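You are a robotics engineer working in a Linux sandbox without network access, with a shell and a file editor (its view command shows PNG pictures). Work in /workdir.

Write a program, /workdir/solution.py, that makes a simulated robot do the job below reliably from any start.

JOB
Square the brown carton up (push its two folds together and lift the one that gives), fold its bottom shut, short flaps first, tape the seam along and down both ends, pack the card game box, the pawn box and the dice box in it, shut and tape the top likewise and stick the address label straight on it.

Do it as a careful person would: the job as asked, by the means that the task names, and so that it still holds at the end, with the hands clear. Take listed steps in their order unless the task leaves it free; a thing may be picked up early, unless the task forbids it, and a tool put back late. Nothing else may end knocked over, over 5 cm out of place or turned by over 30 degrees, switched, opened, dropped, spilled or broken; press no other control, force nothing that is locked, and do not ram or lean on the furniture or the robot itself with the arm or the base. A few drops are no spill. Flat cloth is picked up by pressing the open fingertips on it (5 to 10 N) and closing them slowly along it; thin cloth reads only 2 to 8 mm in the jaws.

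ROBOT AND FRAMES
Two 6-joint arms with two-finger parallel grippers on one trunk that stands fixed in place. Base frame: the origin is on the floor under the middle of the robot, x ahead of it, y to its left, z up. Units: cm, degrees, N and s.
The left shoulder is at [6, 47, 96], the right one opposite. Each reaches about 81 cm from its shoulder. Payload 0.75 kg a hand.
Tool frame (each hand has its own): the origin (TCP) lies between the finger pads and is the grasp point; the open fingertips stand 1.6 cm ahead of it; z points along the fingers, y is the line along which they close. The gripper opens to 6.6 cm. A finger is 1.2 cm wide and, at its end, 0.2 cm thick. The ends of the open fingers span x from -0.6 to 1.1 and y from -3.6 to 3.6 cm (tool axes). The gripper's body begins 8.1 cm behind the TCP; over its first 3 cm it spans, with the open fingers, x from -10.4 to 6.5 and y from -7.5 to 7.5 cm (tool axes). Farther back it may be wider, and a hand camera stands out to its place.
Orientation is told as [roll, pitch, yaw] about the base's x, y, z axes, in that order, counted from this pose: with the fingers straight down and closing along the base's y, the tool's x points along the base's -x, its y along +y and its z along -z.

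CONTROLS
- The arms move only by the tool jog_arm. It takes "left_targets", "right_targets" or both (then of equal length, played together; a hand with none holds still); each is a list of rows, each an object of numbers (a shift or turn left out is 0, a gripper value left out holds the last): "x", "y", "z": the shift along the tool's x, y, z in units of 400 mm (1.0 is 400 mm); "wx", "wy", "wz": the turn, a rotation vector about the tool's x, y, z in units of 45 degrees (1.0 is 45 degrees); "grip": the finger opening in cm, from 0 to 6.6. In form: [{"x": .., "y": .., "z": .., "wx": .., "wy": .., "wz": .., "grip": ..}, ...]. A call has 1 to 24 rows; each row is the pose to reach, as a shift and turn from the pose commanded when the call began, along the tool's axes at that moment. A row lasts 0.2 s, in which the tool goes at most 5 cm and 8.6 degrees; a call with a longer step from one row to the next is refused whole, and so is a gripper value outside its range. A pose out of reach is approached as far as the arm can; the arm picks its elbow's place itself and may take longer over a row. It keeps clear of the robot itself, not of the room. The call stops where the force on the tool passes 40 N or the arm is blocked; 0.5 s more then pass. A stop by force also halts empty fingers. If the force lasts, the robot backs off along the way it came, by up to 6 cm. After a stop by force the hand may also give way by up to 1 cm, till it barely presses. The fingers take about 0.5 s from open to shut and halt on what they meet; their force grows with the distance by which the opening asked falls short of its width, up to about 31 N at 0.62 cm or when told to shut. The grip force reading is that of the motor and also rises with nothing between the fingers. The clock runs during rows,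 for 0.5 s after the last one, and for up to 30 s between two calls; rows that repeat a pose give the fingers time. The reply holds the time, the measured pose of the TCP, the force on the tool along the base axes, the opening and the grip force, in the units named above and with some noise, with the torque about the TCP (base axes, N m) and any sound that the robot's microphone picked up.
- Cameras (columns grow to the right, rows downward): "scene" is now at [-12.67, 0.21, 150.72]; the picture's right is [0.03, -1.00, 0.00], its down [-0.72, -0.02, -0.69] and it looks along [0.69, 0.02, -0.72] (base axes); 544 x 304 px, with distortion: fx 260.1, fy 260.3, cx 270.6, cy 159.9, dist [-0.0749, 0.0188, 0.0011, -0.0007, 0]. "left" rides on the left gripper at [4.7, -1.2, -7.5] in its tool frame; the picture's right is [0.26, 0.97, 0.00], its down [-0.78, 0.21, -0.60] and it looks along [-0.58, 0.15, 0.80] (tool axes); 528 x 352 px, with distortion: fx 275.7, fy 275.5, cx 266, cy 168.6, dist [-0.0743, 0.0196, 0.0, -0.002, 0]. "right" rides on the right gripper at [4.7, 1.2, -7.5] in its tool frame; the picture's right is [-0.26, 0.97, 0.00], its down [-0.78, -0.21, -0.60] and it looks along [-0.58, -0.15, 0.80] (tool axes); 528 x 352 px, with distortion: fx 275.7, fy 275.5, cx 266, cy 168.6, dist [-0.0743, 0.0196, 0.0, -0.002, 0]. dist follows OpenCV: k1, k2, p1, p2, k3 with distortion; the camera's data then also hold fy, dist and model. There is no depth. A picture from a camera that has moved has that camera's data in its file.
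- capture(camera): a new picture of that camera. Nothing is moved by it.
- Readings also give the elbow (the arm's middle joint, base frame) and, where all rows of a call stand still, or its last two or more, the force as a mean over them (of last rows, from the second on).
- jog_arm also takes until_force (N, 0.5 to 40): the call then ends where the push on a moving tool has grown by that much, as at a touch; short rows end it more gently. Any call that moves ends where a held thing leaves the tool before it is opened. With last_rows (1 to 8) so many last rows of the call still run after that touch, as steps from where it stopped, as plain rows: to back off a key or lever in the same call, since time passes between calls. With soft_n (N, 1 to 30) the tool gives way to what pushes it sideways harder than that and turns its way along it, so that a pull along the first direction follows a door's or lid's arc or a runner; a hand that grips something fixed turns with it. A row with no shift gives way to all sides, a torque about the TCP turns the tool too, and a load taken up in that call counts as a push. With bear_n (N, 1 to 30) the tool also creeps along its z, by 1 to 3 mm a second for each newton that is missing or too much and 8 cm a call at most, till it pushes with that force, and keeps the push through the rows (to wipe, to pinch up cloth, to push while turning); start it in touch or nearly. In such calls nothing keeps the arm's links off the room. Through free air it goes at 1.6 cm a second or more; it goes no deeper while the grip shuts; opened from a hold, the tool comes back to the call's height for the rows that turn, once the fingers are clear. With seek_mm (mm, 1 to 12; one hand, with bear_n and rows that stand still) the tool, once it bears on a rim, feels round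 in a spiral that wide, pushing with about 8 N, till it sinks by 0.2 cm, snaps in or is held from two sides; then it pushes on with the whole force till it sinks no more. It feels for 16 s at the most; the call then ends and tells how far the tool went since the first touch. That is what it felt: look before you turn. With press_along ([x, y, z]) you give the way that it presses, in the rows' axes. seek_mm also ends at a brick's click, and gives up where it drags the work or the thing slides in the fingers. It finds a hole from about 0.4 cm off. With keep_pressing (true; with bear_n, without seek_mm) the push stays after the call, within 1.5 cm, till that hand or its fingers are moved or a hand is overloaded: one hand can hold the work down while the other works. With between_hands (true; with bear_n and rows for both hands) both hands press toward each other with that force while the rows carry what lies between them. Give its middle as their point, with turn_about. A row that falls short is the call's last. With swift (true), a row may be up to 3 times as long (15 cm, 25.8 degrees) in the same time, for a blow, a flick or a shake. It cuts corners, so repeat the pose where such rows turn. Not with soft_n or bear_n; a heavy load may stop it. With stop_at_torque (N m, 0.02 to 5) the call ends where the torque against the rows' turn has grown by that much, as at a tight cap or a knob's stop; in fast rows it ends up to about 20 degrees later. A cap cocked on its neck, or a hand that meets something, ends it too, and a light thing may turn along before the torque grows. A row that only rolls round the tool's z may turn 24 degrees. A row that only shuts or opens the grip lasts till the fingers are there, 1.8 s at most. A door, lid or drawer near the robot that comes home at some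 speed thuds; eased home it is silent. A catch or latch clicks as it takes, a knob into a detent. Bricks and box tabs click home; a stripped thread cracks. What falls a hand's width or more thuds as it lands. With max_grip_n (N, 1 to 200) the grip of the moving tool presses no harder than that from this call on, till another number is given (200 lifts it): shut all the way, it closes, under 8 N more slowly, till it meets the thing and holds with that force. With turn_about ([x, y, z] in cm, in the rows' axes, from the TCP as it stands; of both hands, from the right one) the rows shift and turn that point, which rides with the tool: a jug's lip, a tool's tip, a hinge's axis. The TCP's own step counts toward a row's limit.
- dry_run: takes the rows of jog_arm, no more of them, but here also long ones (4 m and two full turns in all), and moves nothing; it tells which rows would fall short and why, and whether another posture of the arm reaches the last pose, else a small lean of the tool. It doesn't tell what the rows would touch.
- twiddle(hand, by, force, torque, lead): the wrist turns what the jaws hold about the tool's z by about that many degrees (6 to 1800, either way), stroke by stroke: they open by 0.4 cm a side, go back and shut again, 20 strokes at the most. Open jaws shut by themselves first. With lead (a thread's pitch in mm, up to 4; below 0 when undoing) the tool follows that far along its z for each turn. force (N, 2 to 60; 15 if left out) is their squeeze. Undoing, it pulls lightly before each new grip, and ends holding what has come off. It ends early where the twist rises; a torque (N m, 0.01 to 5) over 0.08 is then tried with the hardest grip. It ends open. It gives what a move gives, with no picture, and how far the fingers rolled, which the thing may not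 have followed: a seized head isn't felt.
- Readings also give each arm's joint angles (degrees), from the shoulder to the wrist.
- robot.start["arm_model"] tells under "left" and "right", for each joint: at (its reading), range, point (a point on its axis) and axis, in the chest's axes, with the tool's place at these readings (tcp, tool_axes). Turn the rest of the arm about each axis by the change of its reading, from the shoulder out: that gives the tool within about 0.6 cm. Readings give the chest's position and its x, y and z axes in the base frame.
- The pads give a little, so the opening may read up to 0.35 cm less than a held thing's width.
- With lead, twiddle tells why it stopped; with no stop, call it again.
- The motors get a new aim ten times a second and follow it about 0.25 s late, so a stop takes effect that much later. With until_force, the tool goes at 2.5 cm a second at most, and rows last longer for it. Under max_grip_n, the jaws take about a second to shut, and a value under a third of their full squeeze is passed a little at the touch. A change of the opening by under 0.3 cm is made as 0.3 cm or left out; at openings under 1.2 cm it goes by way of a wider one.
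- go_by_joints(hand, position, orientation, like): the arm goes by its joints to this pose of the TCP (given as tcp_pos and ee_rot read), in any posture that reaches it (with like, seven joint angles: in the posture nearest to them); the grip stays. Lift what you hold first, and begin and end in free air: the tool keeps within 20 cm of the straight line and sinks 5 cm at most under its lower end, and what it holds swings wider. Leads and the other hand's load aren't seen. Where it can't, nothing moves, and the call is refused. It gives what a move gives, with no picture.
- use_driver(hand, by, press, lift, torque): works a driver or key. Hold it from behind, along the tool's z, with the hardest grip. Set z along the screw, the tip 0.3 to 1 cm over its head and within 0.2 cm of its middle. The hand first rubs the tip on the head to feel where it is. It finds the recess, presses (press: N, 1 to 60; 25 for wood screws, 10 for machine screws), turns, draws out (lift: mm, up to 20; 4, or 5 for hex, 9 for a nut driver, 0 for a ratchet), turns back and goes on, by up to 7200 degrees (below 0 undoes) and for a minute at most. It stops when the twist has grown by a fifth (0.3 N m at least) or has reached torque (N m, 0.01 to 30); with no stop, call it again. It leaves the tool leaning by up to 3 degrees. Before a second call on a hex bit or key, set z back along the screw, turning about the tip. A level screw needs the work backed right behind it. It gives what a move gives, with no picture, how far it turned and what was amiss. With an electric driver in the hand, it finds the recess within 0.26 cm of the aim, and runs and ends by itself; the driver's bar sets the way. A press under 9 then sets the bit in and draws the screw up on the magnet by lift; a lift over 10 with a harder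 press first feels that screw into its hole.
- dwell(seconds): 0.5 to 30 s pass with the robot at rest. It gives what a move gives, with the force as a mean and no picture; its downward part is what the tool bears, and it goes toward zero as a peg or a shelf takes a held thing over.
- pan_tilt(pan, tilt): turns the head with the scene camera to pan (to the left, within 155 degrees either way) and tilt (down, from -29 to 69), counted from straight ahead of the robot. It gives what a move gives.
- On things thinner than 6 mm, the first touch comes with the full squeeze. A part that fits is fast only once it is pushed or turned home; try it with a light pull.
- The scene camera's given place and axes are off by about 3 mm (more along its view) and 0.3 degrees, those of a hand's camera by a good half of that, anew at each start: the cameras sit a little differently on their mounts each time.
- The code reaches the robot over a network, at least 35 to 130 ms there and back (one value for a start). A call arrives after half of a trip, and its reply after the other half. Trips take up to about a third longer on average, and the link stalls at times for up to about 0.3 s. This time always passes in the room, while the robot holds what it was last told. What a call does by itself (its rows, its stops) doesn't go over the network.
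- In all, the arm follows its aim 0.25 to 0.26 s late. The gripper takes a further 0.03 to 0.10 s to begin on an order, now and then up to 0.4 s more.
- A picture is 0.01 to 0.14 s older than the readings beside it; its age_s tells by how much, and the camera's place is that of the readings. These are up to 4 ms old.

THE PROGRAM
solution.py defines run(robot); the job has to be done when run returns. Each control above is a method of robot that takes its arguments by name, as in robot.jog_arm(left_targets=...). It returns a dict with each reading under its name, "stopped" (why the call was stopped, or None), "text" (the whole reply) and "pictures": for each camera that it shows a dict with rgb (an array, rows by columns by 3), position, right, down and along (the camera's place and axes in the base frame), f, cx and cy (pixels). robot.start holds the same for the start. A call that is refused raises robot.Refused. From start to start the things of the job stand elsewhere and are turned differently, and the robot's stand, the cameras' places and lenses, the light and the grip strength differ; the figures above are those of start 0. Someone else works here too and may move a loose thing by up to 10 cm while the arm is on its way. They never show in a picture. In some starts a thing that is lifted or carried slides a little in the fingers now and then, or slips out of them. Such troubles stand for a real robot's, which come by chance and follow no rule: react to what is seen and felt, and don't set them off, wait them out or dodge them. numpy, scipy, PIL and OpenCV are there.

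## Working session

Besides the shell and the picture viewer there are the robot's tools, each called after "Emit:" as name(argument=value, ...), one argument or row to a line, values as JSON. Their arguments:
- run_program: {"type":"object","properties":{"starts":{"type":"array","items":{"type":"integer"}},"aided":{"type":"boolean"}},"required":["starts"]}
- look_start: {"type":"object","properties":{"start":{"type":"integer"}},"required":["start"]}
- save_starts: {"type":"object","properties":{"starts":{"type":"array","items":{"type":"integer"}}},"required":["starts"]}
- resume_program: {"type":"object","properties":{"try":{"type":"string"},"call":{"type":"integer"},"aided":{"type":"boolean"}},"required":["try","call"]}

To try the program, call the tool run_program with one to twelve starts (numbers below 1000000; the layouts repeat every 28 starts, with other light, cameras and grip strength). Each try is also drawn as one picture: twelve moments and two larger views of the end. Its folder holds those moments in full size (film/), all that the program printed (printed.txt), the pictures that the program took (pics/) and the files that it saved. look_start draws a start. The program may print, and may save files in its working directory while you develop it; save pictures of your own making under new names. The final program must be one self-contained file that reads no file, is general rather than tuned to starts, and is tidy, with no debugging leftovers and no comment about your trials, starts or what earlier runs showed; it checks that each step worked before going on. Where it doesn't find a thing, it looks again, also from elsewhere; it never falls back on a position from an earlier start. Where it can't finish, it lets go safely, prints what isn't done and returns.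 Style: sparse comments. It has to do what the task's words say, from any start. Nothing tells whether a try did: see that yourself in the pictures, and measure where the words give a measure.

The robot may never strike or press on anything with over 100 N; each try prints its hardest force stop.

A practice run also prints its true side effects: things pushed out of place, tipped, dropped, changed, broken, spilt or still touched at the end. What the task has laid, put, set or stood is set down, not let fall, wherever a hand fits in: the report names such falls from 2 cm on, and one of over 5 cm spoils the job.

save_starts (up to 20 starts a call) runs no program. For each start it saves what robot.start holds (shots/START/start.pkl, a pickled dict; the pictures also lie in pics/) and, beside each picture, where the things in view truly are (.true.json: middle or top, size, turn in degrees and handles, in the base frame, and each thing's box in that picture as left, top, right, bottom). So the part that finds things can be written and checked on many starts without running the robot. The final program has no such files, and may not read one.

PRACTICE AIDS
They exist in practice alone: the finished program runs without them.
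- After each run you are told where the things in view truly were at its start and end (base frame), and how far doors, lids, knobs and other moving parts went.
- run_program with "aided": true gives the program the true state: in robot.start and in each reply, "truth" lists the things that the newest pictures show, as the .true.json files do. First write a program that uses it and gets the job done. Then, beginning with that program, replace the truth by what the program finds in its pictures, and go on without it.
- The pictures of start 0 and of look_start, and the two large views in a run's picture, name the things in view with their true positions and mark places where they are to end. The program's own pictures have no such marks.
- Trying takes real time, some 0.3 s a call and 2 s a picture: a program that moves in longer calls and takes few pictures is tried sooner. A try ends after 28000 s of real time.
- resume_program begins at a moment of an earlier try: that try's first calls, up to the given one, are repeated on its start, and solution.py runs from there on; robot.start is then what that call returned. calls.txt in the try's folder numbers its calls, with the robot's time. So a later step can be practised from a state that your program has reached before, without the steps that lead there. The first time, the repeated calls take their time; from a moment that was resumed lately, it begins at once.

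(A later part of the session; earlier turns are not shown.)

Emit:
run_program(
  starts=[118,119,120,121,122,123,124,125,126,127,128,129],
  aided=true,
)

```text
start 118: the program ran to its end; ended at 949 s after 563 calls; force stops 0; side effects: none; picture: runs/097_start118/film.png
truly, at the start (base frame, cm): brown carton middle [44.6, -4.2, 76.1], turned -83.0 degrees; card game box middle [32.9, 15.3, 77.0], turned 49.0 degrees; brown carton inside top [40.2, -4.7, 84.2], turned -83.0 degrees; pawn box middle [43.5, 25.5, 77.4], turned 27.0 degrees; dice box middle [27.5, 28.3, 76.9], turned -156.0 degrees; address label middle [52.3, 24.4, 83.4], turned -83.0 degrees; label feeder middle [54.9, 24.7, 79.6], turned -83.0 degrees; brown carton left bottom flap middle [35.6, -2.2, 76.7], turned to 0.0 degrees (shut 90.0, open 0.0); brown carton front bottom flap middle [35.6, -5.3, 76.1], turned to 0.0 degrees (shut 90.0, open 0.0); brown carton back bottom flap middle [37.4, -21.1, 77.0], turned to 0.0 degrees (shut 90.0, open 0.0); brown carton left wall middle [44.3, -1.2, 76.7], turned to 2.0 degrees (shut 90.0, open 0.0); brown carton back wall middle [46.5, -20.1, 77.0], turned to 178.0 degrees (shut 90.0, open 0.0); packing board middle [47.6, -11.9, 75.4], turned -83.0 degrees; brown carton left top flap middle [53.0, -0.2, 76.7], turned to 0.0 degrees (shut 90.0, open 0.0); brown carton front top flap middle [53.7, -3.1, 76.1], turned to 0.0 degrees (shut 90.0, open 0.0); brown carton back top flap middle [55.6, -19.0, 77.0], turned to 0.0 degrees (shut 90.0, open 0.0)
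truly, at the end (base frame, cm): brown carton middle [37.9, -20.7, 81.1], turned 147.0 degrees; address label middle [44.2, -10.9, 86.4], turned -123.0 degrees; blue tape gun middle [51.6, -43.1, 78.8], turned 18.0 degrees
truly, parts that move: brown carton left bottom flap turns from 90 (shut) to 0 (open) degrees: 0 at the start, 0 to 159 on the way, 89.8 at the end; brown carton front bottom flap turns from 90 (shut) to 0 (open) degrees: 0 at the start, 0 to 90.5 on the way, 90.1 at the end; brown carton back bottom flap turns from 90 (shut) to 0 (open) degrees: 0 at the start, -2.5 to 90.5 on the way, 90.1 at the end; brown carton left wall turns from 90 (shut) to 0 (open) degrees: 2 at the start, 2 to 135 on the way, 92.1 at the end; brown carton back wall turns from 90 (shut) to 0 (open) degrees: 178 at the start, 45 to 178 on the way, 87.9 at the end; brown carton left top flap turns from 90 (shut) to 0 (open) degrees: 0 at the start, 0 to 156.8 on the way, 93.6 at the end; brown carton front top flap turns from 90 (shut) to 0 (open) degrees: 0 at the start, -4.3 to 90.4 on the way, 90.3 at the end; brown carton back top flap turns from 90 (shut) to 0 (open) degrees: 0 at the start, -1.1 to 90.4 on the way, 90.4 at the end

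start 119: the program ran to its end; ended at 10 s after 10 calls; force stops 0; side effects: none; picture: runs/097_start119/film.png
truly, at the start (base frame, cm): brown carton middle [45.6, -5.2, 76.1], turned -84.0 degrees; card game box middle [30.2, 16.4, 77.0], turned 118.0 degrees; brown carton inside top [41.1, -5.6, 84.2], turned -84.0 degrees; pawn box middle [55.9, 10.7, 77.4], turned -96.0 degrees; dice box middle [30.1, 27.5, 76.9], turned -127.0 degrees; address label middle [53.9, 23.3, 83.4], turned -84.0 degrees; label feeder middle [56.4, 23.5, 79.6], turned -84.0 degrees; brown carton left bottom flap middle [36.6, -3.0, 76.7], turned to 0.0 degrees (shut 90.0, open 0.0); brown carton front bottom flap middle [36.5, -6.0, 76.1], turned to 0.0 degrees (shut 90.0, open 0.0); brown carton left wall middle [45.3, -2.2, 76.7], turned to 2.0 degrees (shut 90.0, open 0.0); brown carton back bottom flap middle [38.0, -22.0, 77.0], turned to 0.0 degrees (shut 90.0, open 0.0); packing board middle [48.3, -12.9, 75.4], turned -84.0 degrees; brown carton back wall middle [47.1, -21.1, 77.0], turned to 178.0 degrees (shut 90.0, open 0.0); brown carton left top flap middle [54.0, -1.3, 76.7], turned to 0.0 degrees (shut 90.0, open 0.0); brown carton front top flap middle [54.7, -4.3, 76.1], turned to 0.0 degrees (shut 90.0, open 0.0); brown carton back top flap middle [56.2, -20.2, 77.0], turned to 0.0 degrees (shut 90.0, open 0.0)
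truly, at the end (base frame, cm): brown carton middle [45.6, -5.2, 76.1], turned -84.0 degrees; card game box middle [30.2, 16.4, 77.0], turned 118.0 degrees; brown carton inside top [41.1, -5.6, 84.2], turned -84.0 degrees; pawn box middle [55.9, 10.7, 77.4], turned -96.0 degrees; dice box middle [30.1, 27.5, 76.9], turned -127.0 degrees; address label middle [53.9, 23.3, 83.4], turned -84.0 degrees; blue tape gun middle [50.8, -44.4, 78.8], turned 16.0 degrees; brown carton right bottom flap middle [38.7, -24.9, 76.4], turned to -0.0 degrees (shut 90.0, open 0.0)
truly, parts that move: brown carton left bottom flap turns from 90 (shut) to 0 (open) degrees: 0 at the start, 0 to 0 on the way, 0 at the end; brown carton front bottom flap turns from 90 (shut) to 0 (open) degrees: 0 at the start, 0 to 0 on the way, 0 at the end; brown carton left wall turns from 90 (shut) to 0 (open) degrees: 2 at the start, 2 to 2 on the way, 2 at the end; brown carton back bottom flap turns from 90 (shut) to 0 (open) degrees: 0 at the start, 0 to 0 on the way, 0 at the end; brown carton back wall turns from 90 (shut) to 0 (open) degrees: 178 at the start, 178 to 178 on the way, 178 at the end; brown carton left top flap turns from 90 (shut) to 0 (open) degrees: 0 at the start, 0 to 0 on the way, 0 at the end; brown carton front top flap turns from 90 (shut) to 0 (open) degrees: 0 at the start, 0 to 0 on the way, 0 at the end; brown carton back top flap turns from 90 (shut) to 0 (open) degrees: 0 at the start, 0 to 0 on the way, 0 at the end

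start 120: the program ran to its end; ended at 347 s after 191 calls; force stops 0; side effects: none; picture: runs/097_start120/film.png
truly, at the start (base frame, cm): card game box middle [39.5, 8.6, 77.0], turned 160.0 degrees; brown carton inside top [42.7, -9.7, 84.2], turned -94.0 degrees; pawn box middle [45.2, 25.8, 77.4], turned 166.0 degrees; dice box middle [33.2, 22.2, 76.9], turned -98.0 degrees; address label middle [59.9, 16.7, 83.4], turned -94.0 degrees; brown carton left bottom flap middle [38.6, -6.4, 76.7], turned to 0.0 degrees (shut 90.0, open 0.0); brown carton front bottom flap middle [38.0, -9.4, 76.1], turned to 0.0 degrees (shut 90.0, open 0.0); brown carton left wall middle [47.3, -7.0, 76.7], turned to 2.0 degrees (shut 90.0, open 0.0); packing board middle [48.6, -18.1, 75.4], turned -94.0 degrees; brown carton back bottom flap middle [37.0, -25.4, 77.0], turned to 0.0 degrees (shut 90.0, open 0.0); brown carton back wall middle [46.1, -26.0, 77.0], turned to 178.0 degrees (shut 90.0, open 0.0); brown carton left top flap middle [56.0, -7.6, 76.7], turned to 0.0 degrees (shut 90.0, open 0.0); brown carton front top flap middle [56.2, -10.6, 76.1], turned to 0.0 degrees (shut 90.0, open 0.0); brown carton back top flap middle [55.2, -26.6, 77.0], turned to 0.0 degrees (shut 90.0, open 0.0); label feeder middle [62.5, 16.5, 79.6], turned -94.0 degrees; blue tape gun middle [45.9, -49.6, 78.8], turned 6.0 degrees
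truly, at the end (base frame, cm): brown carton middle [43.6, -9.1, 89.0], turned 150.0 degrees; card game box middle [39.5, 8.6, 77.0], turned 160.0 degrees; pawn box middle [45.2, 25.8, 77.4], turned 166.0 degrees; dice box middle [33.2, 22.2, 76.9], turned -98.0 degrees; address label middle [59.9, 16.7, 83.4], turned -94.0 degrees; brown carton right bottom flap middle [33.7, -12.7, 93.3], turned to 95.5 degrees (shut 90.0, open 0.0); brown carton front bottom flap middle [42.0, -12.0, 96.5], turned to 53.4 degrees (shut 90.0, open 0.0); brown carton back bottom flap middle [37.6, -20.8, 96.5], turned to 53.4 degrees (shut 90.0, open 0.0); brown carton right wall middle [30.1, -10.8, 89.0], turned to 92.0 degrees (shut 90.0, open 0.0); brown carton left bottom flap middle [45.9, -20.1, 93.3], turned to 95.8 degrees (shut 90.0, open 0.0); brown carton back wall middle [36.0, -23.6, 89.0], turned to 88.0 degrees (shut 90.0, open 0.0); brown carton left wall middle [49.5, -22.0, 89.0], turned to 92.0 degrees (shut 90.0, open 0.0); brown carton right top flap middle [30.1, -10.8, 80.3], turned to 0.0 degrees (shut 90.0, open 0.0); brown carton front top flap middle [43.6, -9.2, 79.9], turned to 0.5 degrees (shut 90.0, open 0.0); brown carton back top flap middle [36.0, -23.5, 79.9], turned to 1.7 degrees (shut 90.0, open 0.0); brown carton left top flap middle [49.5, -22.0, 80.3], turned to -0.0 degrees (shut 90.0, open 0.0)
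truly, parts that move: brown carton left bottom flap turns from 90 (shut) to 0 (open) degrees: 0 at the start, 0 to 158.1 on the way, 95.8 at the end; brown carton front bottom flap turns from 90 (shut) to 0 (open) degrees: 0 at the start, 0 to 90.4 on the way, 53.4 at the end; brown carton left wall turns from 90 (shut) to 0 (open) degrees: 2 at the start, 2 to 135 on the way, 92 at the end; brown carton back bottom flap turns from 90 (shut) to 0 (open) degrees: 0 at the start, -2.7 to 90.4 on the way, 53.4 at the end; brown carton back wall turns from 90 (shut) to 0 (open) degrees: 178 at the start, 45 to 178 on the way, 88 at the end; brown carton left top flap turns from 90 (shut) to 0 (open) degrees: 0 at the start, 0 to 0 on the way, -0 at the end; brown carton front top flap turns from 90 (shut) to 0 (open) degrees: 0 at the start, -1 to 1.5 on the way, 0.5 at the end; brown carton back top flap turns from 90 (shut) to 0 (open) degrees: 0 at the start, -0.3 to 4.2 on the way, 1.7 at the end

start 121: the program ran to its end; ended at 976 s after 568 calls; force stops 0; side effects: none; picture: runs/097_start121/film.png
truly, at the start (base frame, cm): brown carton middle [45.6, -16.4, 76.1], turned -94.0 degrees; card game box middle [34.3, 7.2, 77.0], turned 110.0 degrees; brown carton inside top [41.2, -16.0, 84.2], turned -94.0 degrees; pawn box middle [45.5, 5.0, 77.4], turned 143.0 degrees; dice box middle [39.0, 15.5, 76.9], turned -76.0 degrees; address label middle [58.7, 10.2, 83.4], turned -94.0 degrees; brown carton back bottom flap middle [35.3, -31.6, 77.0], turned to 0.0 degrees (shut 90.0, open 0.0); brown carton front bottom flap middle [36.5, -15.7, 76.1], turned to 0.0 degrees (shut 90.0, open 0.0); brown carton back wall middle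 [44.4, -32.3, 77.0], turned to 178.0 degrees (shut 90.0, open 0.0); brown carton left bottom flap middle [37.1, -12.7, 76.7], turned to 0.0 degrees (shut 90.0, open 0.0); packing board middle [47.0, -24.5, 75.4], turned -94.0 degrees; brown carton left wall middle [45.9, -13.4, 76.7], turned to 2.0 degrees (shut 90.0, open 0.0); brown carton back top flap middle [53.5, -33.0, 77.0], turned to 0.0 degrees (shut 90.0, open 0.0); brown carton front top flap middle [54.7, -17.1, 76.1], turned to 0.0 degrees (shut 90.0, open 0.0); brown carton left top flap middle [54.6, -14.0, 76.7], turned to 0.0 degrees (shut 90.0, open 0.0); label feeder middle [61.3, 10.0, 79.6], turned -94.0 degrees
truly, at the end (base frame, cm): brown carton middle [37.0, -19.7, 81.1], turned 145.0 degrees; address label middle [43.9, -9.9, 86.4], turned -124.0 degrees; blue tape gun middle [44.7, -56.0, 78.8], turned 7.0 degrees; brown carton front top flap middle [39.3, -16.4, 86.2], turned to 90.3 degrees (shut 90.0, open 0.0)
truly, parts that move: brown carton back bottom flap turns from 90 (shut) to 0 (open) degrees: 0 at the start, -2.6 to 90.5 on the way, 90.1 at the end; brown carton front bottom flap turns from 90 (shut) to 0 (open) degrees: 0 at the start, 0 to 90.4 on the way, 90.1 at the end; brown carton back wall turns from 90 (shut) to 0 (open) degrees: 178 at the start, 45 to 178 on the way, 87.9 at the end; brown carton left bottom flap turns from 90 (shut) to 0 (open) degrees: 0 at the start, 0 to 157.8 on the way, 89.8 at the end; brown carton left wall turns from 90 (shut) to 0 (open) degrees: 2 at the start, 2 to 135 on the way, 92.1 at the end; brown carton back top flap turns from 90 (shut) to 0 (open) degrees: 0 at the start, -0.8 to 90.4 on the way, 90.4 at the end; brown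 carton front top flap turns from 90 (shut) to 0 (open) degrees: 0 at the start, -4.6 to 90.4 on the way, 90.3 at the end; brown carton left top flap turns from 90 (shut) to 0 (open) degrees: 0 at the start, 0 to 155.2 on the way, 94.2 at the end

start 122: the program ran to its end; ended at 932 s after 561 calls; force stops 0; side effects: none; picture: runs/097_start122/film.png
truly, at the start (base frame, cm): brown carton middle [46.4, -7.9, 76.1], turned -79.0 degrees; card game box middle [32.8, 7.2, 77.0], turned -76.0 degrees; brown carton inside top [42.0, -8.8, 84.2], turned -79.0 degrees; pawn box middle [47.2, 8.3, 77.4], turned -99.0 degrees; dice box middle [30.6, 15.5, 76.9], turned 88.0 degrees; address label middle [52.0, 21.1, 83.4], turned -79.0 degrees; brown carton front bottom flap middle [37.5, -9.7, 76.1], turned to 0.0 degrees (shut 90.0, open 0.0); brown carton left bottom flap middle [37.3, -6.7, 76.7], turned to 0.0 degrees (shut 90.0, open 0.0); brown carton back bottom flap middle [40.5, -25.4, 77.0], turned to 0.0 degrees (shut 90.0, open 0.0); brown carton left wall middle [45.9, -5.0, 76.7], turned to 2.0 degrees (shut 90.0, open 0.0); brown carton back wall middle [49.5, -23.6, 77.0], turned to 178.0 degrees (shut 90.0, open 0.0); packing board middle [49.9, -15.4, 75.4], turned -79.0 degrees; label feeder middle [54.5, 21.6, 79.6], turned -79.0 degrees; brown carton left top flap middle [54.4, -3.3, 76.7], turned to 0.0 degrees (shut 90.0, open 0.0); brown carton front top flap middle [55.4, -6.2, 76.1], turned to 0.0 degrees (shut 90.0, open 0.0); brown carton back top flap middle [58.4, -21.9, 77.0], turned to 0.0 degrees (shut 90.0, open 0.0)
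truly, at the end (base frame, cm): brown carton middle [38.1, -19.6, 81.1], turned 146.0 degrees; address label middle [44.9, -9.4, 86.4], turned -124.0 degrees
truly, parts that move: brown carton front bottom flap turns from 90 (shut) to 0 (open) degrees: 0 at the start, -0.7 to 90.5 on the way, 90.1 at the end; brown carton left bottom flap turns from 90 (shut) to 0 (open) degrees: 0 at the start, 0 to 160.1 on the way, 89.8 at the end; brown carton back bottom flap turns from 90 (shut) to 0 (open) degrees: 0 at the start, -2.4 to 90.5 on the way, 90.1 at the end; brown carton left wall turns from 90 (shut) to 0 (open) degrees: 2 at the start, 2 to 135 on the way, 92.1 at the end; brown carton back wall turns from 90 (shut) to 0 (open) degrees: 178 at the start, 45 to 178 on the way, 87.9 at the end; brown carton left top flap turns from 90 (shut) to 0 (open) degrees: 0 at the start, 0 to 156 on the way, 94.6 at the end; brown carton front top flap turns from 90 (shut) to 0 (open) degrees: 0 at the start, -4.9 to 90.5 on the way, 90.3 at the end; brown carton back top flap turns from 90 (shut) to 0 (open) degrees: 0 at the start, -1.3 to 90.4 on the way, 90.4 at the end

start 123: the program ran to its end; ended at 984 s after 558 calls; force stops 0; side effects: none; picture: runs/097_start123/film.png
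truly, at the start (base frame, cm): brown carton middle [43.6, -15.0, 76.1], turned -96.0 degrees; card game box middle [35.1, 3.6, 77.0], turned -93.0 degrees; brown carton inside top [39.2, -14.5, 84.2], turned -96.0 degrees; pawn box middle [48.6, -0.7, 77.4], turned 92.0 degrees; dice box middle [33.7, 21.3, 76.9], turned -85.0 degrees; address label middle [57.6, 11.1, 83.4], turned -96.0 degrees; brown carton back bottom flap middle [32.7, -29.8, 77.0], turned to 0.0 degrees (shut 90.0, open 0.0); brown carton back wall middle [41.8, -30.9, 77.0], turned to 178.0 degrees (shut 90.0, open 0.0); brown carton front bottom flap middle [34.5, -13.9, 76.1], turned to 0.0 degrees (shut 90.0, open 0.0); brown carton left bottom flap middle [35.3, -11.0, 76.7], turned to 0.0 degrees (shut 90.0, open 0.0); packing board middle [44.7, -23.1, 75.4], turned -96.0 degrees; brown carton left wall middle [43.9, -12.0, 76.7], turned to 2.0 degrees (shut 90.0, open 0.0); brown carton back top flap middle [50.9, -31.9, 77.0], turned to 0.0 degrees (shut 90.0, open 0.0); brown carton front top flap middle [52.7, -16.0, 76.1], turned to 0.0 degrees (shut 90.0, open 0.0); brown carton left top flap middle [52.6, -13.0, 76.7], turned to 0.0 degrees (shut 90.0, open 0.0); label feeder middle [60.2, 10.8, 79.6], turned -96.0 degrees
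truly, at the end (base frame, cm): brown carton middle [37.8, -19.7, 81.1], turned 147.0 degrees; address label middle [44.7, -9.6, 86.4], turned -121.0 degrees; blue tape gun middle [42.2, -54.9, 78.8], turned 1.0 degrees; brown carton front top flap middle [40.1, -16.3, 86.2], turned to 90.3 degrees (shut 90.0, open 0.0)
truly, parts that move: brown carton back bottom flap turns from 90 (shut) to 0 (open) degrees: 0 at the start, -2.6 to 90.4 on the way, 90.1 at the end; brown carton back wall turns from 90 (shut) to 0 (open) degrees: 178 at the start, 45 to 178 on the way, 88 at the end; brown carton front bottom flap turns from 90 (shut) to 0 (open) degrees: 0 at the start, 0 to 90.4 on the way, 90.1 at the end; brown carton left bottom flap turns from 90 (shut) to 0 (open) degrees: 0 at the start, 0 to 157 on the way, 89.8 at the end; brown carton left wall turns from 90 (shut) to 0 (open) degrees: 2 at the start, 2 to 135 on the way, 92 at the end; brown carton back top flap turns from 90 (shut) to 0 (open) degrees: 0 at the start, -2.4 to 90.4 on the way, 90.4 at the end; brown carton front top flap turns from 90 (shut) to 0 (open) degrees: 0 at the start, -3.9 to 90.4 on the way, 90.3 at the end; brown carton left top flap turns from 90 (shut) to 0 (open) degrees: 0 at the start, 0 to 156.1 on the way, 94.8 at the end

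start 124: the program ran to its end; ended at 152 s after 75 calls; force stops 0; side effects: none; picture: runs/097_start124/film.png
truly, at the start (base frame, cm): brown carton middle [49.2, -1.8, 76.1], turned -100.0 degrees; card game box middle [39.0, 18.5, 77.0], turned 134.0 degrees; brown carton inside top [44.8, -1.0, 84.2], turned -100.0 degrees; pawn box middle [62.6, 11.6, 77.4], turned 72.0 degrees; dice box middle [42.9, 33.7, 76.9], turned 110.0 degrees; address label middle [64.7, 23.4, 83.4], turned -100.0 degrees; brown carton back bottom flap middle [37.4, -16.0, 77.0], turned to 0.0 degrees (shut 90.0, open 0.0); label feeder middle [67.3, 23.0, 79.6], turned -100.0 degrees; brown carton front bottom flap middle [40.2, -0.2, 76.1], turned to 0.0 degrees (shut 90.0, open 0.0); brown carton left bottom flap middle [41.1, 2.7, 76.7], turned to 0.0 degrees (shut 90.0, open 0.0); brown carton back wall middle [46.4, -17.6, 77.0], turned to 178.0 degrees (shut 90.0, open 0.0); brown carton left wall middle [49.7, 1.2, 76.7], turned to 2.0 degrees (shut 90.0, open 0.0); packing board middle [49.8, -10.0, 75.4], turned -100.0 degrees; brown carton back top flap middle [55.4, -19.1, 77.0], turned to 0.0 degrees (shut 90.0, open 0.0); brown carton left top flap middle [58.3, -0.3, 76.7], turned to 0.0 degrees (shut 90.0, open 0.0); brown carton front top flap middle [58.2, -3.4, 76.1], turned to 0.0 degrees (shut 90.0, open 0.0)
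truly, at the end (base frame, cm): brown carton middle [48.6, -11.1, 76.1], turned -84.0 degrees; card game box middle [39.0, 18.5, 77.0], turned 134.0 degrees; pawn box middle [62.6, 11.6, 77.4], turned 72.0 degrees; dice box middle [42.9, 33.7, 76.9], turned 110.0 degrees; address label middle [64.7, 23.4, 83.4], turned -100.0 degrees; brown carton back bottom flap middle [39.4, -11.5, 92.4], turned to 0.0 degrees (shut 90.0, open 0.0); brown carton back wall middle [48.5, -10.5, 92.4], turned to 88.1 degrees (shut 90.0, open 0.0); brown carton right bottom flap middle [41.1, -22.9, 84.3], turned to 0.0 degrees (shut 90.0, open 0.0); brown carton left bottom flap middle [38.6, -0.7, 84.3], turned to 0.8 degrees (shut 90.0, open 0.0); brown carton right wall middle [49.8, -21.9, 84.3], turned to 91.9 degrees (shut 90.0, open 0.0); brown carton back top flap middle [57.6, -9.5, 92.4], turned to 0.0 degrees (shut 90.0, open 0.0); brown carton front bottom flap middle [39.5, -12.1, 76.1], turned to 1.0 degrees (shut 90.0, open 0.0); brown carton left wall middle [47.3, 0.3, 84.3], turned to 91.9 degrees (shut 90.0, open 0.0); brown carton right top flap middle [58.5, -20.9, 84.2], turned to 0.7 degrees (shut 90.0, open 0.0); packing board middle [49.8, -10.0, 75.4], turned -100.0 degrees; brown carton left top flap middle [56.0, 1.3, 84.3], turned to -0.0 degrees (shut 90.0, open 0.0)
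truly, parts that move: brown carton back bottom flap turns from 90 (shut) to 0 (open) degrees: 0 at the start, 0 to 0 on the way, 0 at the end; brown carton front bottom flap turns from 90 (shut) to 0 (open) degrees: 0 at the start, 0 to 1.3 on the way, 1 at the end; brown carton left bottom flap turns from 90 (shut) to 0 (open) degrees: 0 at the start, 0 to 0.9 on the way, 0.8 at the end; brown carton back wall turns from 90 (shut) to 0 (open) degrees: 178 at the start, 45 to 178 on the way, 88.1 at the end; brown carton left wall turns from 90 (shut) to 0 (open) degrees: 2 at the start, 2 to 135 on the way, 91.9 at the end; brown carton back top flap turns from 90 (shut) to 0 (open) degrees: 0 at the start, 0 to 0 on the way, 0 at the end; brown carton left top flap turns from 90 (shut) to 0 (open) degrees: 0 at the start, 0 to 0 on the way, -0 at the end; brown carton front top flap turns from 90 (shut) to 0 (open) degrees: 0 at the start, 0 to 0.1 on the way, 0.1 at the end

start 125: the program ran to its end; ended at 995 s after 581 calls; force stops 0; side effects: none; picture: runs/097_start125/film.png
truly, at the start (base frame, cm): brown carton middle [47.4, -6.3, 76.1], turned -101.0 degrees; card game box middle [38.4, 13.9, 77.0], turned -151.0 degrees; brown carton inside top [43.1, -5.4, 84.2], turned -101.0 degrees; pawn box middle [51.8, 14.3, 77.4], turned -88.0 degrees; dice box middle [43.5, 24.8, 76.9], turned 152.0 degrees; address label middle [63.3, 18.8, 83.4], turned -101.0 degrees; brown carton back bottom flap middle [35.5, -20.3, 77.0], turned to 0.0 degrees (shut 90.0, open 0.0); brown carton front bottom flap middle [38.5, -4.6, 76.1], turned to 0.0 degrees (shut 90.0, open 0.0); brown carton left bottom flap middle [39.4, -1.7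, 76.7], turned to 0.0 degrees (shut 90.0, open 0.0); brown carton back wall middle [44.5, -22.0, 77.0], turned to 178.0 degrees (shut 90.0, open 0.0); packing board middle [47.9, -14.5, 75.4], turned -101.0 degrees; brown carton left wall middle [48.0, -3.3, 76.7], turned to 2.0 degrees (shut 90.0, open 0.0); label feeder middle [65.9, 18.3, 79.6], turned -101.0 degrees; brown carton back top flap middle [53.5, -23.6, 77.0], turned to 0.0 degrees (shut 90.0, open 0.0); brown carton front top flap middle [56.4, -7.9, 76.1], turned to 0.0 degrees (shut 90.0, open 0.0); brown carton left top flap middle [56.6, -4.9, 76.7], turned to 0.0 degrees (shut 90.0, open 0.0)
truly, at the end (base frame, cm): brown carton middle [38.0, -19.6, 81.1], turned 145.0 degrees; address label middle [45.3, -9.9, 86.4], turned -124.0 degrees; blue tape gun middle [42.3, -44.8, 78.8], turned 8.0 degrees
truly, parts that move: brown carton back bottom flap turns from 90 (shut) to 0 (open) degrees: 0 at the start, -2.3 to 90.5 on the way, 90.1 at the end; brown carton front bottom flap turns from 90 (shut) to 0 (open) degrees: 0 at the start, -0.2 to 90.4 on the way, 90.1 at the end; brown carton left bottom flap turns from 90 (shut) to 0 (open) degrees: 0 at the start, 0 to 158.7 on the way, 89.8 at the end; brown carton back wall turns from 90 (shut) to 0 (open) degrees: 178 at the start, 45 to 178 on the way, 87.9 at the end; brown carton left wall turns from 90 (shut) to 0 (open) degrees: 2 at the start, 2 to 135 on the way, 92.1 at the end; brown carton back top flap turns from 90 (shut) to 0 (open) degrees: 0 at the start, -2.3 to 90.4 on the way, 90.3 at the end; brown carton front top flap turns from 90 (shut) to 0 (open) degrees: 0 at the start, -4.5 to 90.5 on the way, 90.3 at the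 end; brown carton left top flap turns from 90 (shut) to 0 (open) degrees: 0 at the start, 0 to 155.9 on the way, 94.6 at the end

start 126: the program ran to its end; ended at 1262 s after 754 calls; force stops 0; side effects: swap carton back top is still touched; swap carton front top is still touched; picture: runs/097_start126/film.png
truly, at the start (base frame, cm): card game box middle [38.0, 4.1, 77.0], turned -23.0 degrees; brown carton inside top [42.5, -14.4, 84.2], turned -97.0 degrees; pawn box middle [54.1, 0.4, 77.4], turned 136.0 degrees; dice box middle [32.2, 16.8, 76.9], turned 32.0 degrees; address label middle [58.3, 11.8, 83.4], turned -97.0 degrees; brown carton back wall middle [45.0, -30.8, 77.0], turned to 178.0 degrees (shut 90.0, open 0.0); brown carton back bottom flap middle [35.9, -29.7, 77.0], turned to 0.0 degrees (shut 90.0, open 0.0); brown carton back top flap middle [54.0, -31.9, 77.0], turned to 0.0 degrees (shut 90.0, open 0.0); packing board middle [45.1, -22.4, 75.4], turned -97.0 degrees; brown carton left wall middle [47.2, -11.9, 76.7], turned to 2.0 degrees (shut 90.0, open 0.0); brown carton front bottom flap middle [37.8, -13.8, 76.1], turned to 0.0 degrees (shut 90.0, open 0.0); brown carton front top flap middle [56.0, -16.0, 76.1], turned to 0.0 degrees (shut 90.0, open 0.0); brown carton left bottom flap middle [38.6, -10.9, 76.7], turned to 0.0 degrees (shut 90.0, open 0.0); brown carton left top flap middle [55.9, -13.0, 76.7], turned to 0.0 degrees (shut 90.0, open 0.0); blue tape gun middle [40.7, -53.7, 78.8], turned 3.0 degrees; label feeder middle [60.8, 11.5, 79.6], turned -97.0 degrees
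truly, at the end (base frame, cm): brown carton middle [36.6, -22.3, 81.1], turned 149.0 degrees; brown carton inside top [40.8, -15.3, 76.7], turned 149.0 degrees; dice box middle [40.2, -16.8, 80.4], turned 55.0 degrees; address label middle [58.2, 11.8, 83.4], turned -97.0 degrees; brown carton right top flap middle [34.9, -11.9, 85.4], turned to 96.2 degrees (shut 90.0, open 0.0); brown carton back top flap middle [43.8, -11.6, 88.4], turned to 58.0 degrees (shut 90.0, open 0.0); brown carton front top flap middle [38.4, -19.3, 88.3], turned to 59.1 degrees (shut 90.0, open 0.0); brown carton right wall middle [31.5, -9.7, 81.1], turned to 92.1 degrees (shut 90.0, open 0.0); blue tape gun middle [43.1, -54.1, 78.8], turned 3.0 degrees; brown carton left top flap middle [47.3, -19.0, 85.5], turned to 94.3 degrees (shut 90.0, open 0.0); brown carton right bottom flap middle [34.9, -12.0, 76.4], turned to 89.7 degrees (shut 90.0, open 0.0); brown carton back bottom flap middle [43.4, -12.1, 76.1], turned to 90.0 degrees (shut 90.0, open 0.0); brown carton front bottom flap middle [38.7, -18.9, 76.1], turned to 90.0 degrees (shut 90.0, open 0.0); brown carton left bottom flap middle [47.2, -19.0, 76.4], turned to 89.7 degrees (shut 90.0, open 0.0); packing board middle [45.0, -22.4, 75.4], turned -97.0 degrees; label feeder middle [60.8, 11.5, 79.6], turned -97.0 degrees
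truly, parts that move: brown carton back wall turns from 90 (shut) to 0 (open) degrees: 178 at the start, 45 to 178 on the way, 87.9 at the end; brown carton back bottom flap turns from 90 (shut) to 0 (open) degrees: 0 at the start, -2.5 to 90.4 on the way, 90 at the end; brown carton back top flap turns from 90 (shut) to 0 (open) degrees: 0 at the start, -2.1 to 90.4 on the way, 58 at the end; brown carton left wall turns from 90 (shut) to 0 (open) degrees: 2 at the start, 2 to 135 on the way, 92.1 at the end; brown carton front bottom flap turns from 90 (shut) to 0 (open) degrees: 0 at the start, 0 to 90.4 on the way, 90 at the end; brown carton front top flap turns from 90 (shut) to 0 (open) degrees: 0 at the start, -4.1 to 90.5 on the way, 59.1 at the end; brown carton left bottom flap turns from 90 (shut) to 0 (open) degrees: 0 at the start, 0 to 157 on the way, 89.7 at the end; brown carton left top flap turns from 90 (shut) to 0 (open) degrees: 0 at the start, 0 to 155.6 on the way, 94.3 at the end

start 127: the program ran to its end; ended at 956 s after 572 calls; force stops 0; side effects: none; picture: runs/097_start127/film.png
truly, at the start (base frame, cm): brown carton middle [44.2, -1.5, 76.1], turned -80.0 degrees; card game box middle [30.9, 13.9, 77.0], turned -77.0 degrees; brown carton inside top [39.8, -2.3, 84.2], turned -80.0 degrees; pawn box middle [39.7, 26.7, 77.4], turned -65.0 degrees; dice box middle [28.3, 30.5, 76.9], turned 56.0 degrees; address label middle [50.4, 27.4, 83.4], turned -80.0 degrees; brown carton left bottom flap middle [35.1, -0.1, 76.7], turned to 0.0 degrees (shut 90.0, open 0.0); brown carton front bottom flap middle [35.2, -3.1, 76.1], turned to 0.0 degrees (shut 90.0, open 0.0); brown carton left wall middle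 [43.7, 1.4, 76.7], turned to 2.0 degrees (shut 90.0, open 0.0); brown carton back bottom flap middle [37.9, -18.8, 77.0], turned to 0.0 degrees (shut 90.0, open 0.0); packing board middle [47.5, -9.1, 75.4], turned -80.0 degrees; brown carton back wall middle [46.9, -17.3, 77.0], turned to 178.0 degrees (shut 90.0, open 0.0); brown carton left top flap middle [52.3, 2.9, 76.7], turned to 0.0 degrees (shut 90.0, open 0.0); brown carton front top flap middle [53.2, 0.0, 76.1], turned to 0.0 degrees (shut 90.0, open 0.0); brown carton back top flap middle [55.9, -15.7, 77.0], turned to 0.0 degrees (shut 90.0, open 0.0); label feeder middle [52.9, 27.9, 79.6], turned -80.0 degrees
truly, at the end (base frame, cm): brown carton middle [37.9, -22.1, 81.1], turned 151.0 degrees; address label middle [43.7, -11.8, 86.4], turned -119.0 degrees; brown carton front top flap middle [39.9, -18.5, 86.2], turned to 90.3 degrees (shut 90.0, open 0.0); blue tape gun middle [53.0, -40.4, 78.8], turned 22.0 degrees
truly, parts that move: brown carton left bottom flap turns from 90 (shut) to 0 (open) degrees: 0 at the start, 0 to 161.4 on the way, 89.8 at the end; brown carton front bottom flap turns from 90 (shut) to 0 (open) degrees: 0 at the start, 0 to 90.5 on the way, 90.1 at the end; brown carton left wall turns from 90 (shut) to 0 (open) degrees: 2 at the start, 2 to 135 on the way, 92.1 at the end; brown carton back bottom flap turns from 90 (shut) to 0 (open) degrees: 0 at the start, -2.5 to 90.5 on the way, 90.1 at the end; brown carton back wall turns from 90 (shut) to 0 (open) degrees: 178 at the start, 45 to 178 on the way, 87.9 at the end; brown carton left top flap turns from 90 (shut) to 0 (open) degrees: 0 at the start, 0 to 158.8 on the way, 96.4 at the end; brown carton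 front top flap turns from 90 (shut) to 0 (open) degrees: 0 at the start, -4.5 to 90.5 on the way, 90.3 at the end; brown carton back top flap turns from 90 (shut) to 0 (open) degrees: 0 at the start, -1.5 to 90.5 on the way, 90.4 at the end

start 128: the program ran to its end; ended at 992 s after 586 calls; force stops 0; side effects: none; picture: runs/097_start128/film.png
truly, at the start (base frame, cm): brown carton middle [46.7, -4.0, 76.1], turned -85.0 degrees; card game box middle [30.7, 20.9, 77.0], turned -25.0 degrees; brown carton inside top [42.3, -4.4, 84.2], turned -85.0 degrees; pawn box middle [44.0, 22.4, 77.4], turned -165.0 degrees; dice box middle [35.4, 32.2, 76.7], turned 123.0 degrees; address label middle [55.2, 24.3, 83.4], turned -85.0 degrees; brown carton left bottom flap middle [37.7, -1.8, 76.7], turned to 0.0 degrees (shut 90.0, open 0.0); brown carton front bottom flap middle [37.6, -4.8, 76.1], turned to 0.0 degrees (shut 90.0, open 0.0); brown carton left wall middle [46.4, -1.0, 76.7], turned to 2.0 degrees (shut 90.0, open 0.0); brown carton back bottom flap middle [39.0, -20.8, 77.0], turned to 0.0 degrees (shut 90.0, open 0.0); packing board middle [49.4, -11.8, 75.4], turned -85.0 degrees; brown carton back wall middle [48.1, -20.0, 77.0], turned to 178.0 degrees (shut 90.0, open 0.0); brown carton left top flap middle [55.1, -0.3, 76.7], turned to 0.0 degrees (shut 90.0, open 0.0); brown carton front top flap middle [55.8, -3.2, 76.1], turned to 0.0 degrees (shut 90.0, open 0.0); label feeder middle [57.8, 24.6, 79.6], turned -85.0 degrees; brown carton back top flap middle [57.2, -19.1, 77.0], turned to 0.0 degrees (shut 90.0, open 0.0)
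truly, at the end (base frame, cm): brown carton middle [37.9, -20.6, 81.1], turned 145.0 degrees; address label middle [44.8, -11.4, 86.4], turned -125.0 degrees; blue tape gun middle [52.8, -43.0, 78.8], turned 18.0 degrees; brown carton front top flap middle [40.2, -17.3, 86.2], turned to 90.3 degrees (shut 90.0, open 0.0)
truly, parts that move: brown carton left bottom flap turns from 90 (shut) to 0 (open) degrees: 0 at the start, 0 to 156.7 on the way, 89.8 at the end; brown carton front bottom flap turns from 90 (shut) to 0 (open) degrees: 0 at the start, 0 to 90.4 on the way, 90 at the end; brown carton left wall turns from 90 (shut) to 0 (open) degrees: 2 at the start, 2 to 135 on the way, 92.1 at the end; brown carton back bottom flap turns from 90 (shut) to 0 (open) degrees: 0 at the start, -2.6 to 90.4 on the way, 90 at the end; brown carton back wall turns from 90 (shut) to 0 (open) degrees: 178 at the start, 45 to 178 on the way, 87.9 at the end; brown carton left top flap turns from 90 (shut) to 0 (open) degrees: 0 at the start, 0 to 156.8 on the way, 95.2 at the end; brown carton front top flap turns from 90 (shut) to 0 (open) degrees: 0 at the start, -4.4 to 90.5 on the way, 90.3 at the end; brown carton back top flap turns from 90 (shut) to 0 (open) degrees: 0 at the start, -1.5 to 90.4 on the way, 90.4 at the end

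start 129: the program ran to its end; ended at 1013 s after 602 calls; force stops 0; side effects: none; picture: runs/097_start129/film.png
truly, at the start (base frame, cm): brown carton middle [44.6, -8.8, 76.1], turned -84.0 degrees; card game box middle [34.2, 7.5, 77.0], turned 129.0 degrees; brown carton inside top [40.1, -9.3, 84.2], turned -84.0 degrees; pawn box middle [44.9, 8.9, 77.4], turned -167.0 degrees; dice box middle [29.0, 18.1, 76.9], turned 44.0 degrees; address label middle [52.7, 19.7, 83.4], turned -84.0 degrees; brown carton front bottom flap middle [35.5, -9.7, 76.1], turned to 0.0 degrees (shut 90.0, open 0.0); brown carton left bottom flap middle [35.6, -6.7, 76.7], turned to 0.0 degrees (shut 90.0, open 0.0); brown carton back bottom flap middle [37.1, -25.6, 77.0], turned to 0.0 degrees (shut 90.0, open 0.0); brown carton left wall middle [44.3, -5.8, 76.7], turned to 2.0 degrees (shut 90.0, open 0.0); packing board middle [47.4, -16.6, 75.4], turned -84.0 degrees; brown carton back wall middle [46.2, -24.7, 77.0], turned to 178.0 degrees (shut 90.0, open 0.0); brown carton front top flap middle [53.6, -7.9, 76.1], turned to 0.0 degrees (shut 90.0, open 0.0); brown carton left top flap middle [53.0, -4.9, 76.7], turned to 0.0 degrees (shut 90.0, open 0.0); brown carton back top flap middle [55.3, -23.8, 77.0], turned to 0.0 degrees (shut 90.0, open 0.0); label feeder middle [55.3, 19.9, 79.6], turned -84.0 degrees
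truly, at the end (base frame, cm): brown carton middle [37.1, -21.0, 81.1], turned 150.0 degrees; address label middle [43.0, -10.8, 86.4], turned -120.0 degrees; blue tape gun middle [50.6, -47.6, 78.8], turned 18.0 degrees; brown carton front top flap middle [39.2, -17.5, 86.2], turned to 90.3 degrees (shut 90.0, open 0.0)
truly, parts that move: brown carton front bottom flap turns from 90 (shut) to 0 (open) degrees: 0 at the start, 0 to 90.4 on the way, 90 at the end; brown carton left bottom flap turns from 90 (shut) to 0 (open) degrees: 0 at the start, 0 to 157.2 on the way, 89.7 at the end; brown carton back bottom flap turns from 90 (shut) to 0 (open) degrees: 0 at the start, -2.3 to 90.4 on the way, 90 at the end; brown carton left wall turns from 90 (shut) to 0 (open) degrees: 2 at the start, 2 to 135 on the way, 92 at the end; brown carton back wall turns from 90 (shut) to 0 (open) degrees: 178 at the start, 45 to 178 on the way, 88 at the end; brown carton front top flap turns from 90 (shut) to 0 (open) degrees: 0 at the start, -5.6 to 90.5 on the way, 90.3 at the end; brown carton left top flap turns from 90 (shut) to 0 (open) degrees: 0 at the start, 0 to 157 on the way, 95.3 at the end; brown carton back top flap turns from 90 (shut) to 0 (open) degrees: 0 at the start, -1.9 to 90.4 on the way, 90.4 at the end
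```

```bash
cd /workdir && ./lqq 097 | grep -v "see tape gun q0.[89]\|crease 2.0" | cut -c1-170 | head -90 && ./knocks 097 | cut -c1-250 | head -20
```

```text
runs/097_start118
[15] surprises [3.18 2.64 0.13 0.45 0.65 0.24] [0.37 0.65]
[18] see pawn box q0.83 err [0.2 -0] -7 
[62] see [42.3 -14.2 89] yaw -57.5 th 90.8 [35 35 0 0] q0.82 err [-0.4 -0.3] 3.0 th+2 [-2 -4 -1 -0]
[71] see [42.5 -14.1 89] yaw -57.2 th 91.3 [66 57 0 0] q0.96 err [-0.3 -0.4] 2.9 th+3 [-1 -9 -1 -0]
[73] see [42.5 -14.1 89] yaw -57.2 th 91.4 [66 57 0 0] q0.97 err [-0.3 -0.4] 2.8 th+3 [-1 -9 -1 -0]
[559] ALL DONE
runs/097_start119
[10] Traceback (most recent call last):
@run @experiment @survey @get_bearings <run_path>.Failed: the packing board was not found
runs/097_start120
[15] surprises [1.94 0.97 0.22 0.57 0.31 0.53] [0.32 0.67]
[18] see pawn box q0.65 err [-9 -79.3] -87 
[62] see [42.4 -14.7 89] yaw -57.9 th 92.4 [35 35 0 0] q0.86 err [-0.5 -0.2] 2.6 th+2 [-3 -2 -0 -0]
[122] PRINT the right arm has no posture for the work at [46 33 87]; trying again
[145] PRINT the right arm has no posture for the work at [46 33 87]; trying again
[168] PRINT the right arm has no posture for the work at [46 33 87]; trying again
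[191] Traceback (most recent call last):
@run @experiment @close_end @insist @seal @take_gun @reach <run_path>.Failed: the right arm has no posture for the work at [46 33 87]
runs/097_start121
[15] surprises [1.92 3.48 0.28 0.83 0.31 0.35] [0.29 0.61]
[62] see [41.2 -15.2 89] yaw -57.5 th 93.9 [35 35 0 0] q0.84 err [-0.6 -0.3] 3.1 th+3 [-5 -2 -0 -0]
[263] pawn box relay right [34 3 75.9] 85.0 [0 -30 -0] [-0.5 0 2.29]
[560] ALL DONE
runs/097_start122
[15] surprises [6.15 2.72 0.24 0.95 0.21 0.4] [0.39 0.71]
[556] ALL DONE
runs/097_start123
[15] surprises [2.53 3.03 0.08 0.35 0.25 0.44] [0.29 0.61]
[259] pawn box relay right [34 3 75.9] 55.0 [0 -30 -0] [-0.5 0 2.29]
[553] ALL DONE
runs/097_start124
[15] surprises [3.59 1.83 0.22 0.23 0.24 0.43] [0.37 0.63]
[18] see label NONE q0.00
[19] see label NONE q0.00
[20] see label NONE q0.00
[48] see [45.3 -22.5 76.6] yaw 133.2 z [0.73 0.68 0] th 2.0 [0 0 0 0] q0.57 err [-1.5 -5.2] 52.5 th-89 [0 0 0 0]
[48] PRINT the carton has sprung back; trying again
[53] see [42.9 -17.7 76.6] yaw 176.7 z [0.06 1 0] th 2.0 [0 0 0 0] q0.62 err [-3.9 -0.3] -84.0 th-87 [0 -1 0 -1]
[54] PRINT the left arm has no posture for the work at [25 -19 84]; trying again
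[59] see [40.7 -14.7 76.6] yaw 179.2 z [0.01 1 0] th 2.0 [0 0 0 0] q0.54 err [-7.6 -1.2] 87.5 th-90 [0 -1 0 -0]
[60] PRINT the left arm has no posture for the work at [23 -17 84]; trying again
[65] see None q0.43 
[66] see None q0.43 
[68] see None q0.29 err [-8.3 -4.2] 82.8 th-90 [0 -1 0 -0]
[70] see None q0.49 err [-8.3 -4.2] 82.8 th-90 [0 -1 0 -0]
[73] see None q0.28 err [-8.3 -4.2] 82.7 th-90 [0 -1 0 -0]
[75] see [49.9 -8.7 83.7] yaw -173.6 z [-0.11 0.99 0] th 67.2 [0 0 0 0] q0.70 err [0.8 1.8] 90.0 th-25 [0 -1 0 -0]
[75] Traceback (most recent call last):
@run @experiment @set_up @insist @square_up @reach <run_path>.Failed: the right arm has no posture for the work at [70 -9 99]
runs/097_start125
[15] surprises [3.55 2.71 0.16 0.31 0.35 0.18] [0.33 0.75]
[577] ALL DONE
runs/097_start126
[15] surprises [3.8 6.64 0.23 0.48 0.38 0.25] [0.3 0.63]
[18] see label q1.00 err [0.6 0] 0 
[18] see pawn box q0.98 err [0.5 -0] -2 
[261] pawn box relay right [34 3 75.9] 85.0 [0 -30 -0] [-0.5 0 2.29]
[419] see [35.4 -12.5 81.2] yaw -24.1 th 92.4 [94 94 90 90] q0.79 err [-7.1 2.4] 6.5 th+0 [-0 -2 -0 -0]
[486] PRINT the tape has not stuck all along; trying again
[507] see [34.7 -12.7 81.2] yaw -22.8 th 89.5 [94 94 90 90] q0.79 err [-7.5 2.2] 7.9 th-3 [-0 -2 -0 -0]
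[575] PRINT the tape has not stuck all along; trying again
[596] see [35 -13 81.2] yaw -23.2 th 90.7 [94 94 90 90] q0.78 err [-7.2 2.1] 7.3 th-1 [-0 -2 -0 -0]
[612] handle 1.96
[666] PRINT the tape has not stuck all along; trying again
[687] see [35 -12.7 81.2] yaw -22.7 th 90.7 [94 94 81 90] q0.79 err [-7.1 2.3] 7.8 th-1 [-0 -2 -9 -0]
[754] Traceback (most recent call last):
@run @experiment @close_end @insist @seal @tape @lay_tape @run @stick <run_path>.Failed: the tape has not stuck all along
runs/097_start127
[15] surprises [2.98 3.31 0.18 0.58 0.67 0.38] [0.41 0.63]
[565] ALL DONE
runs/097_start128
[15] surprises [2.97 3.92 0.12 0.27 0.45 0.29] [0.36 0.76]
[18] see label q1.00 err [-0.2 -1] 0 
[18] see card game box q0.98 err [0.2 -0.8] 0 
[18] see pawn box q0.94 err [0.2 -0.7] -2 
[18] see dice box q0.96 err [0.1 -0.9] -1 
[62] see [42.8 -14.7 89] yaw -57.3 th 93.6 [35 35 0 0] q0.83 err [-0.2 -0.8] 2.8 th+3 [1 -5 -1 -0]
[71] see [42.8 -15 89] yaw -57.9 th 92.4 [66 63 0 0] q0.96 err [-0.3 -0.8] 2.1 th+2 [0 -4 -1 -0]
[73] see [42.8 -15 89] yaw -58.6 th 92.4 [66 63 0 0] q0.95 err [-0.3 -0.8] 1.5 th+2 [0 -4 -1 -0]
[81] see [43 -15.6 89] yaw -56.7 th 92.4 [94 63 0 0] q0.96 err [-0.3 -0.8] 1.4 th+1 [-1 -4 -1 -0]
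[90] see [43 -15.6 89] yaw -57.9 th 92.4 [94 94 0 0] q0.95 err [-0.3 -0.8] 1.2 th+1 [-1 -0 -1 -0]
[92] see [43.1 -15.6 89] yaw -57.3 th 92.4 [94 94 0 0] q0.95 err [-0.1 -0.8] 1.8 th+1 [-1 -0 -1 -0]
[100] see [42.4 -14.8 89] yaw -31.2 th 92.4 [94 94 0 0] q0.98 err [-0.1 -0.8] 0.9 th+0 [-1 -0 -1 -0]
[104] see [42.4 -14.8 89] yaw -31.1 th 92.4 [94 94 0 0] q0.98 err [-0.1 -0.9] 0.9 th+0 [-1 -0 -1 -0]
[118] see [40.7 -16.4 89] yaw -27.9 th 89.7 [94 94 90 90] q0.91 err [-0.1 -0.5] 2.5 th+2 [-1 -0 -0 -0]
[390] see [42.4 -14.9 81.2] yaw -60.1 th 92.4 [69 60 0 0] q0.94 err [-0.2 -0.8] 0.1 th+0 [3 -4 1 -0]
[473] far f4.8 y1.0 (12.2,-1.1,-4.1) (12.2,-1.0,-4.1) (12.3,-0.8,-4.2) (12.2,-1.1,-4.3) (12.0,-0.8,-4.6) (12.2,-1.0,-4.4) (12.1,-0.8,-4.5) (12.2,-1.1,-4.5) (12.1,1.2,-4.6
[496] near f5.4 y1.7 (-12.9,1.5,-1.2)R (-12.9,1.7,-1.1) (-12.9,1.8,-3.9)R
[582] see label q1.00 err [-0.2 -0.5] -1 
```

```bash
cd /workdir; ls shots | wc -l; ls shots | sort -n | tr '\n' ' '; ./pic 3 1 097_start119:6 097_start120:18 097_start124:18 097_start124:48 097_start126:419 097_start128:18; cat pic; cat ev.py; wc -l ev2.py
```

```text
20
0 1 2 3 4 5 6 7 8 9 10 11 12 13 14 15 16 17 18 19 #!/usr/bin/env python3
"""pic cols scale run:call ..."""
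import sys; sys.path.insert(0, '/workdir')
from lib import *
cols, k = int(sys.argv[1]), float(sys.argv[2]); tiles = []
for a in sys.argv[3:]:
    if ':' in a: run, a = a.split(':')
    pics = load(run)['pics']; n = min(pics, key=lambda m: abs(m - int(a) - 0.1)); c, p = pics[n]; im = np.zeros((352, 544, 3), np.uint8); r = np.asarray(p['rgb'], np.uint8); im[:r.shape[0], :r.shape[1]] = r
    im = cv2.resize(im, None, fx=k, fy=k, interpolation=cv2.INTER_CUBIC if k > 1 else cv2.INTER_AREA); cv2.putText(im, f'{run} {n} {c}', (3, 14), 0, 0.5, (255, 255, 0), 1); tiles.append(im)
sheet(tiles, cols)
import sys; sys.path.insert(0,'/workdir')
import os; os.environ['OMP_NUM_THREADS']=os.environ['OPENBLAS_NUM_THREADS']='1'
from lib import *
import multiprocessing as mp
cv2.setNumThreads(1)
CASES=pickle.load(open('/workdir/tmp/cases.pkl','rb'))
def get(k):
    c=unpack(CASES[k]); j=Job.__new__(Job); j.__dict__.update(c['job']); j.arms=(j.left,j.right); c['cam'].image=c['cam'].image.astype(np.float32); return c,j
def one(k):
    c,j=get(k); cam=c['cam']; res=[]
    def rec(name,mode,near):
        p=j.locate(cam,name,near); t=c['true'][name]
        err=(np.linalg.norm((p.p-t.p)[:2]),abs(wrap(p.yaw-t.yaw,180))) if p else (np.nan,np.nan)
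        res.append((k,c['run'],c['n'],name,mode,j.seen[0],*err))
    if c['kind'].startswith('confirm'):
        for name in c['names']:
            if name in BOXES and name in j.things:
                moved=np.linalg.norm((j.things[name].pose.p-c['true'][name].p)[:2])>1.5
                rec(name,c['kind']+'_moved'*int(moved),j.things[name].pose)
    elif c['kind']=='scene':
        for name in BOXES:
            if name in j.things or c['n']<25: rec(name,'scene',None)
            else: rec(name,'absent',None)
    return res
if __name__=='__main__':
    R=[r for rs in mp.Pool(2).map(one,range(len(CASES)),8) for r in rs]
    pickle.dump(R,open('/workdir/tmp/'+sys.argv[1]+'.pkl','wb'))
    for mode in sorted({r[4] for r in R}):
        for name in BOXES:
            a=np.array([r[5:] for r in R if r[4]==mode and r[3]==name])
            if len(a): print(mode,name[:4],len(a),'none',np.isnan(a[:,1]).sum(),'q',np.round(np.percentile(a[:,0],(0,3,10,50,100)),2),'err',np.round(np.nanpercentile(np.r_[a[:,1],0],(50,97,100)),2),'yaw',np.round(np.nanpercentile(np.r_[a[:,2],0],(50,97,100)),1))
27 ev2.py
```

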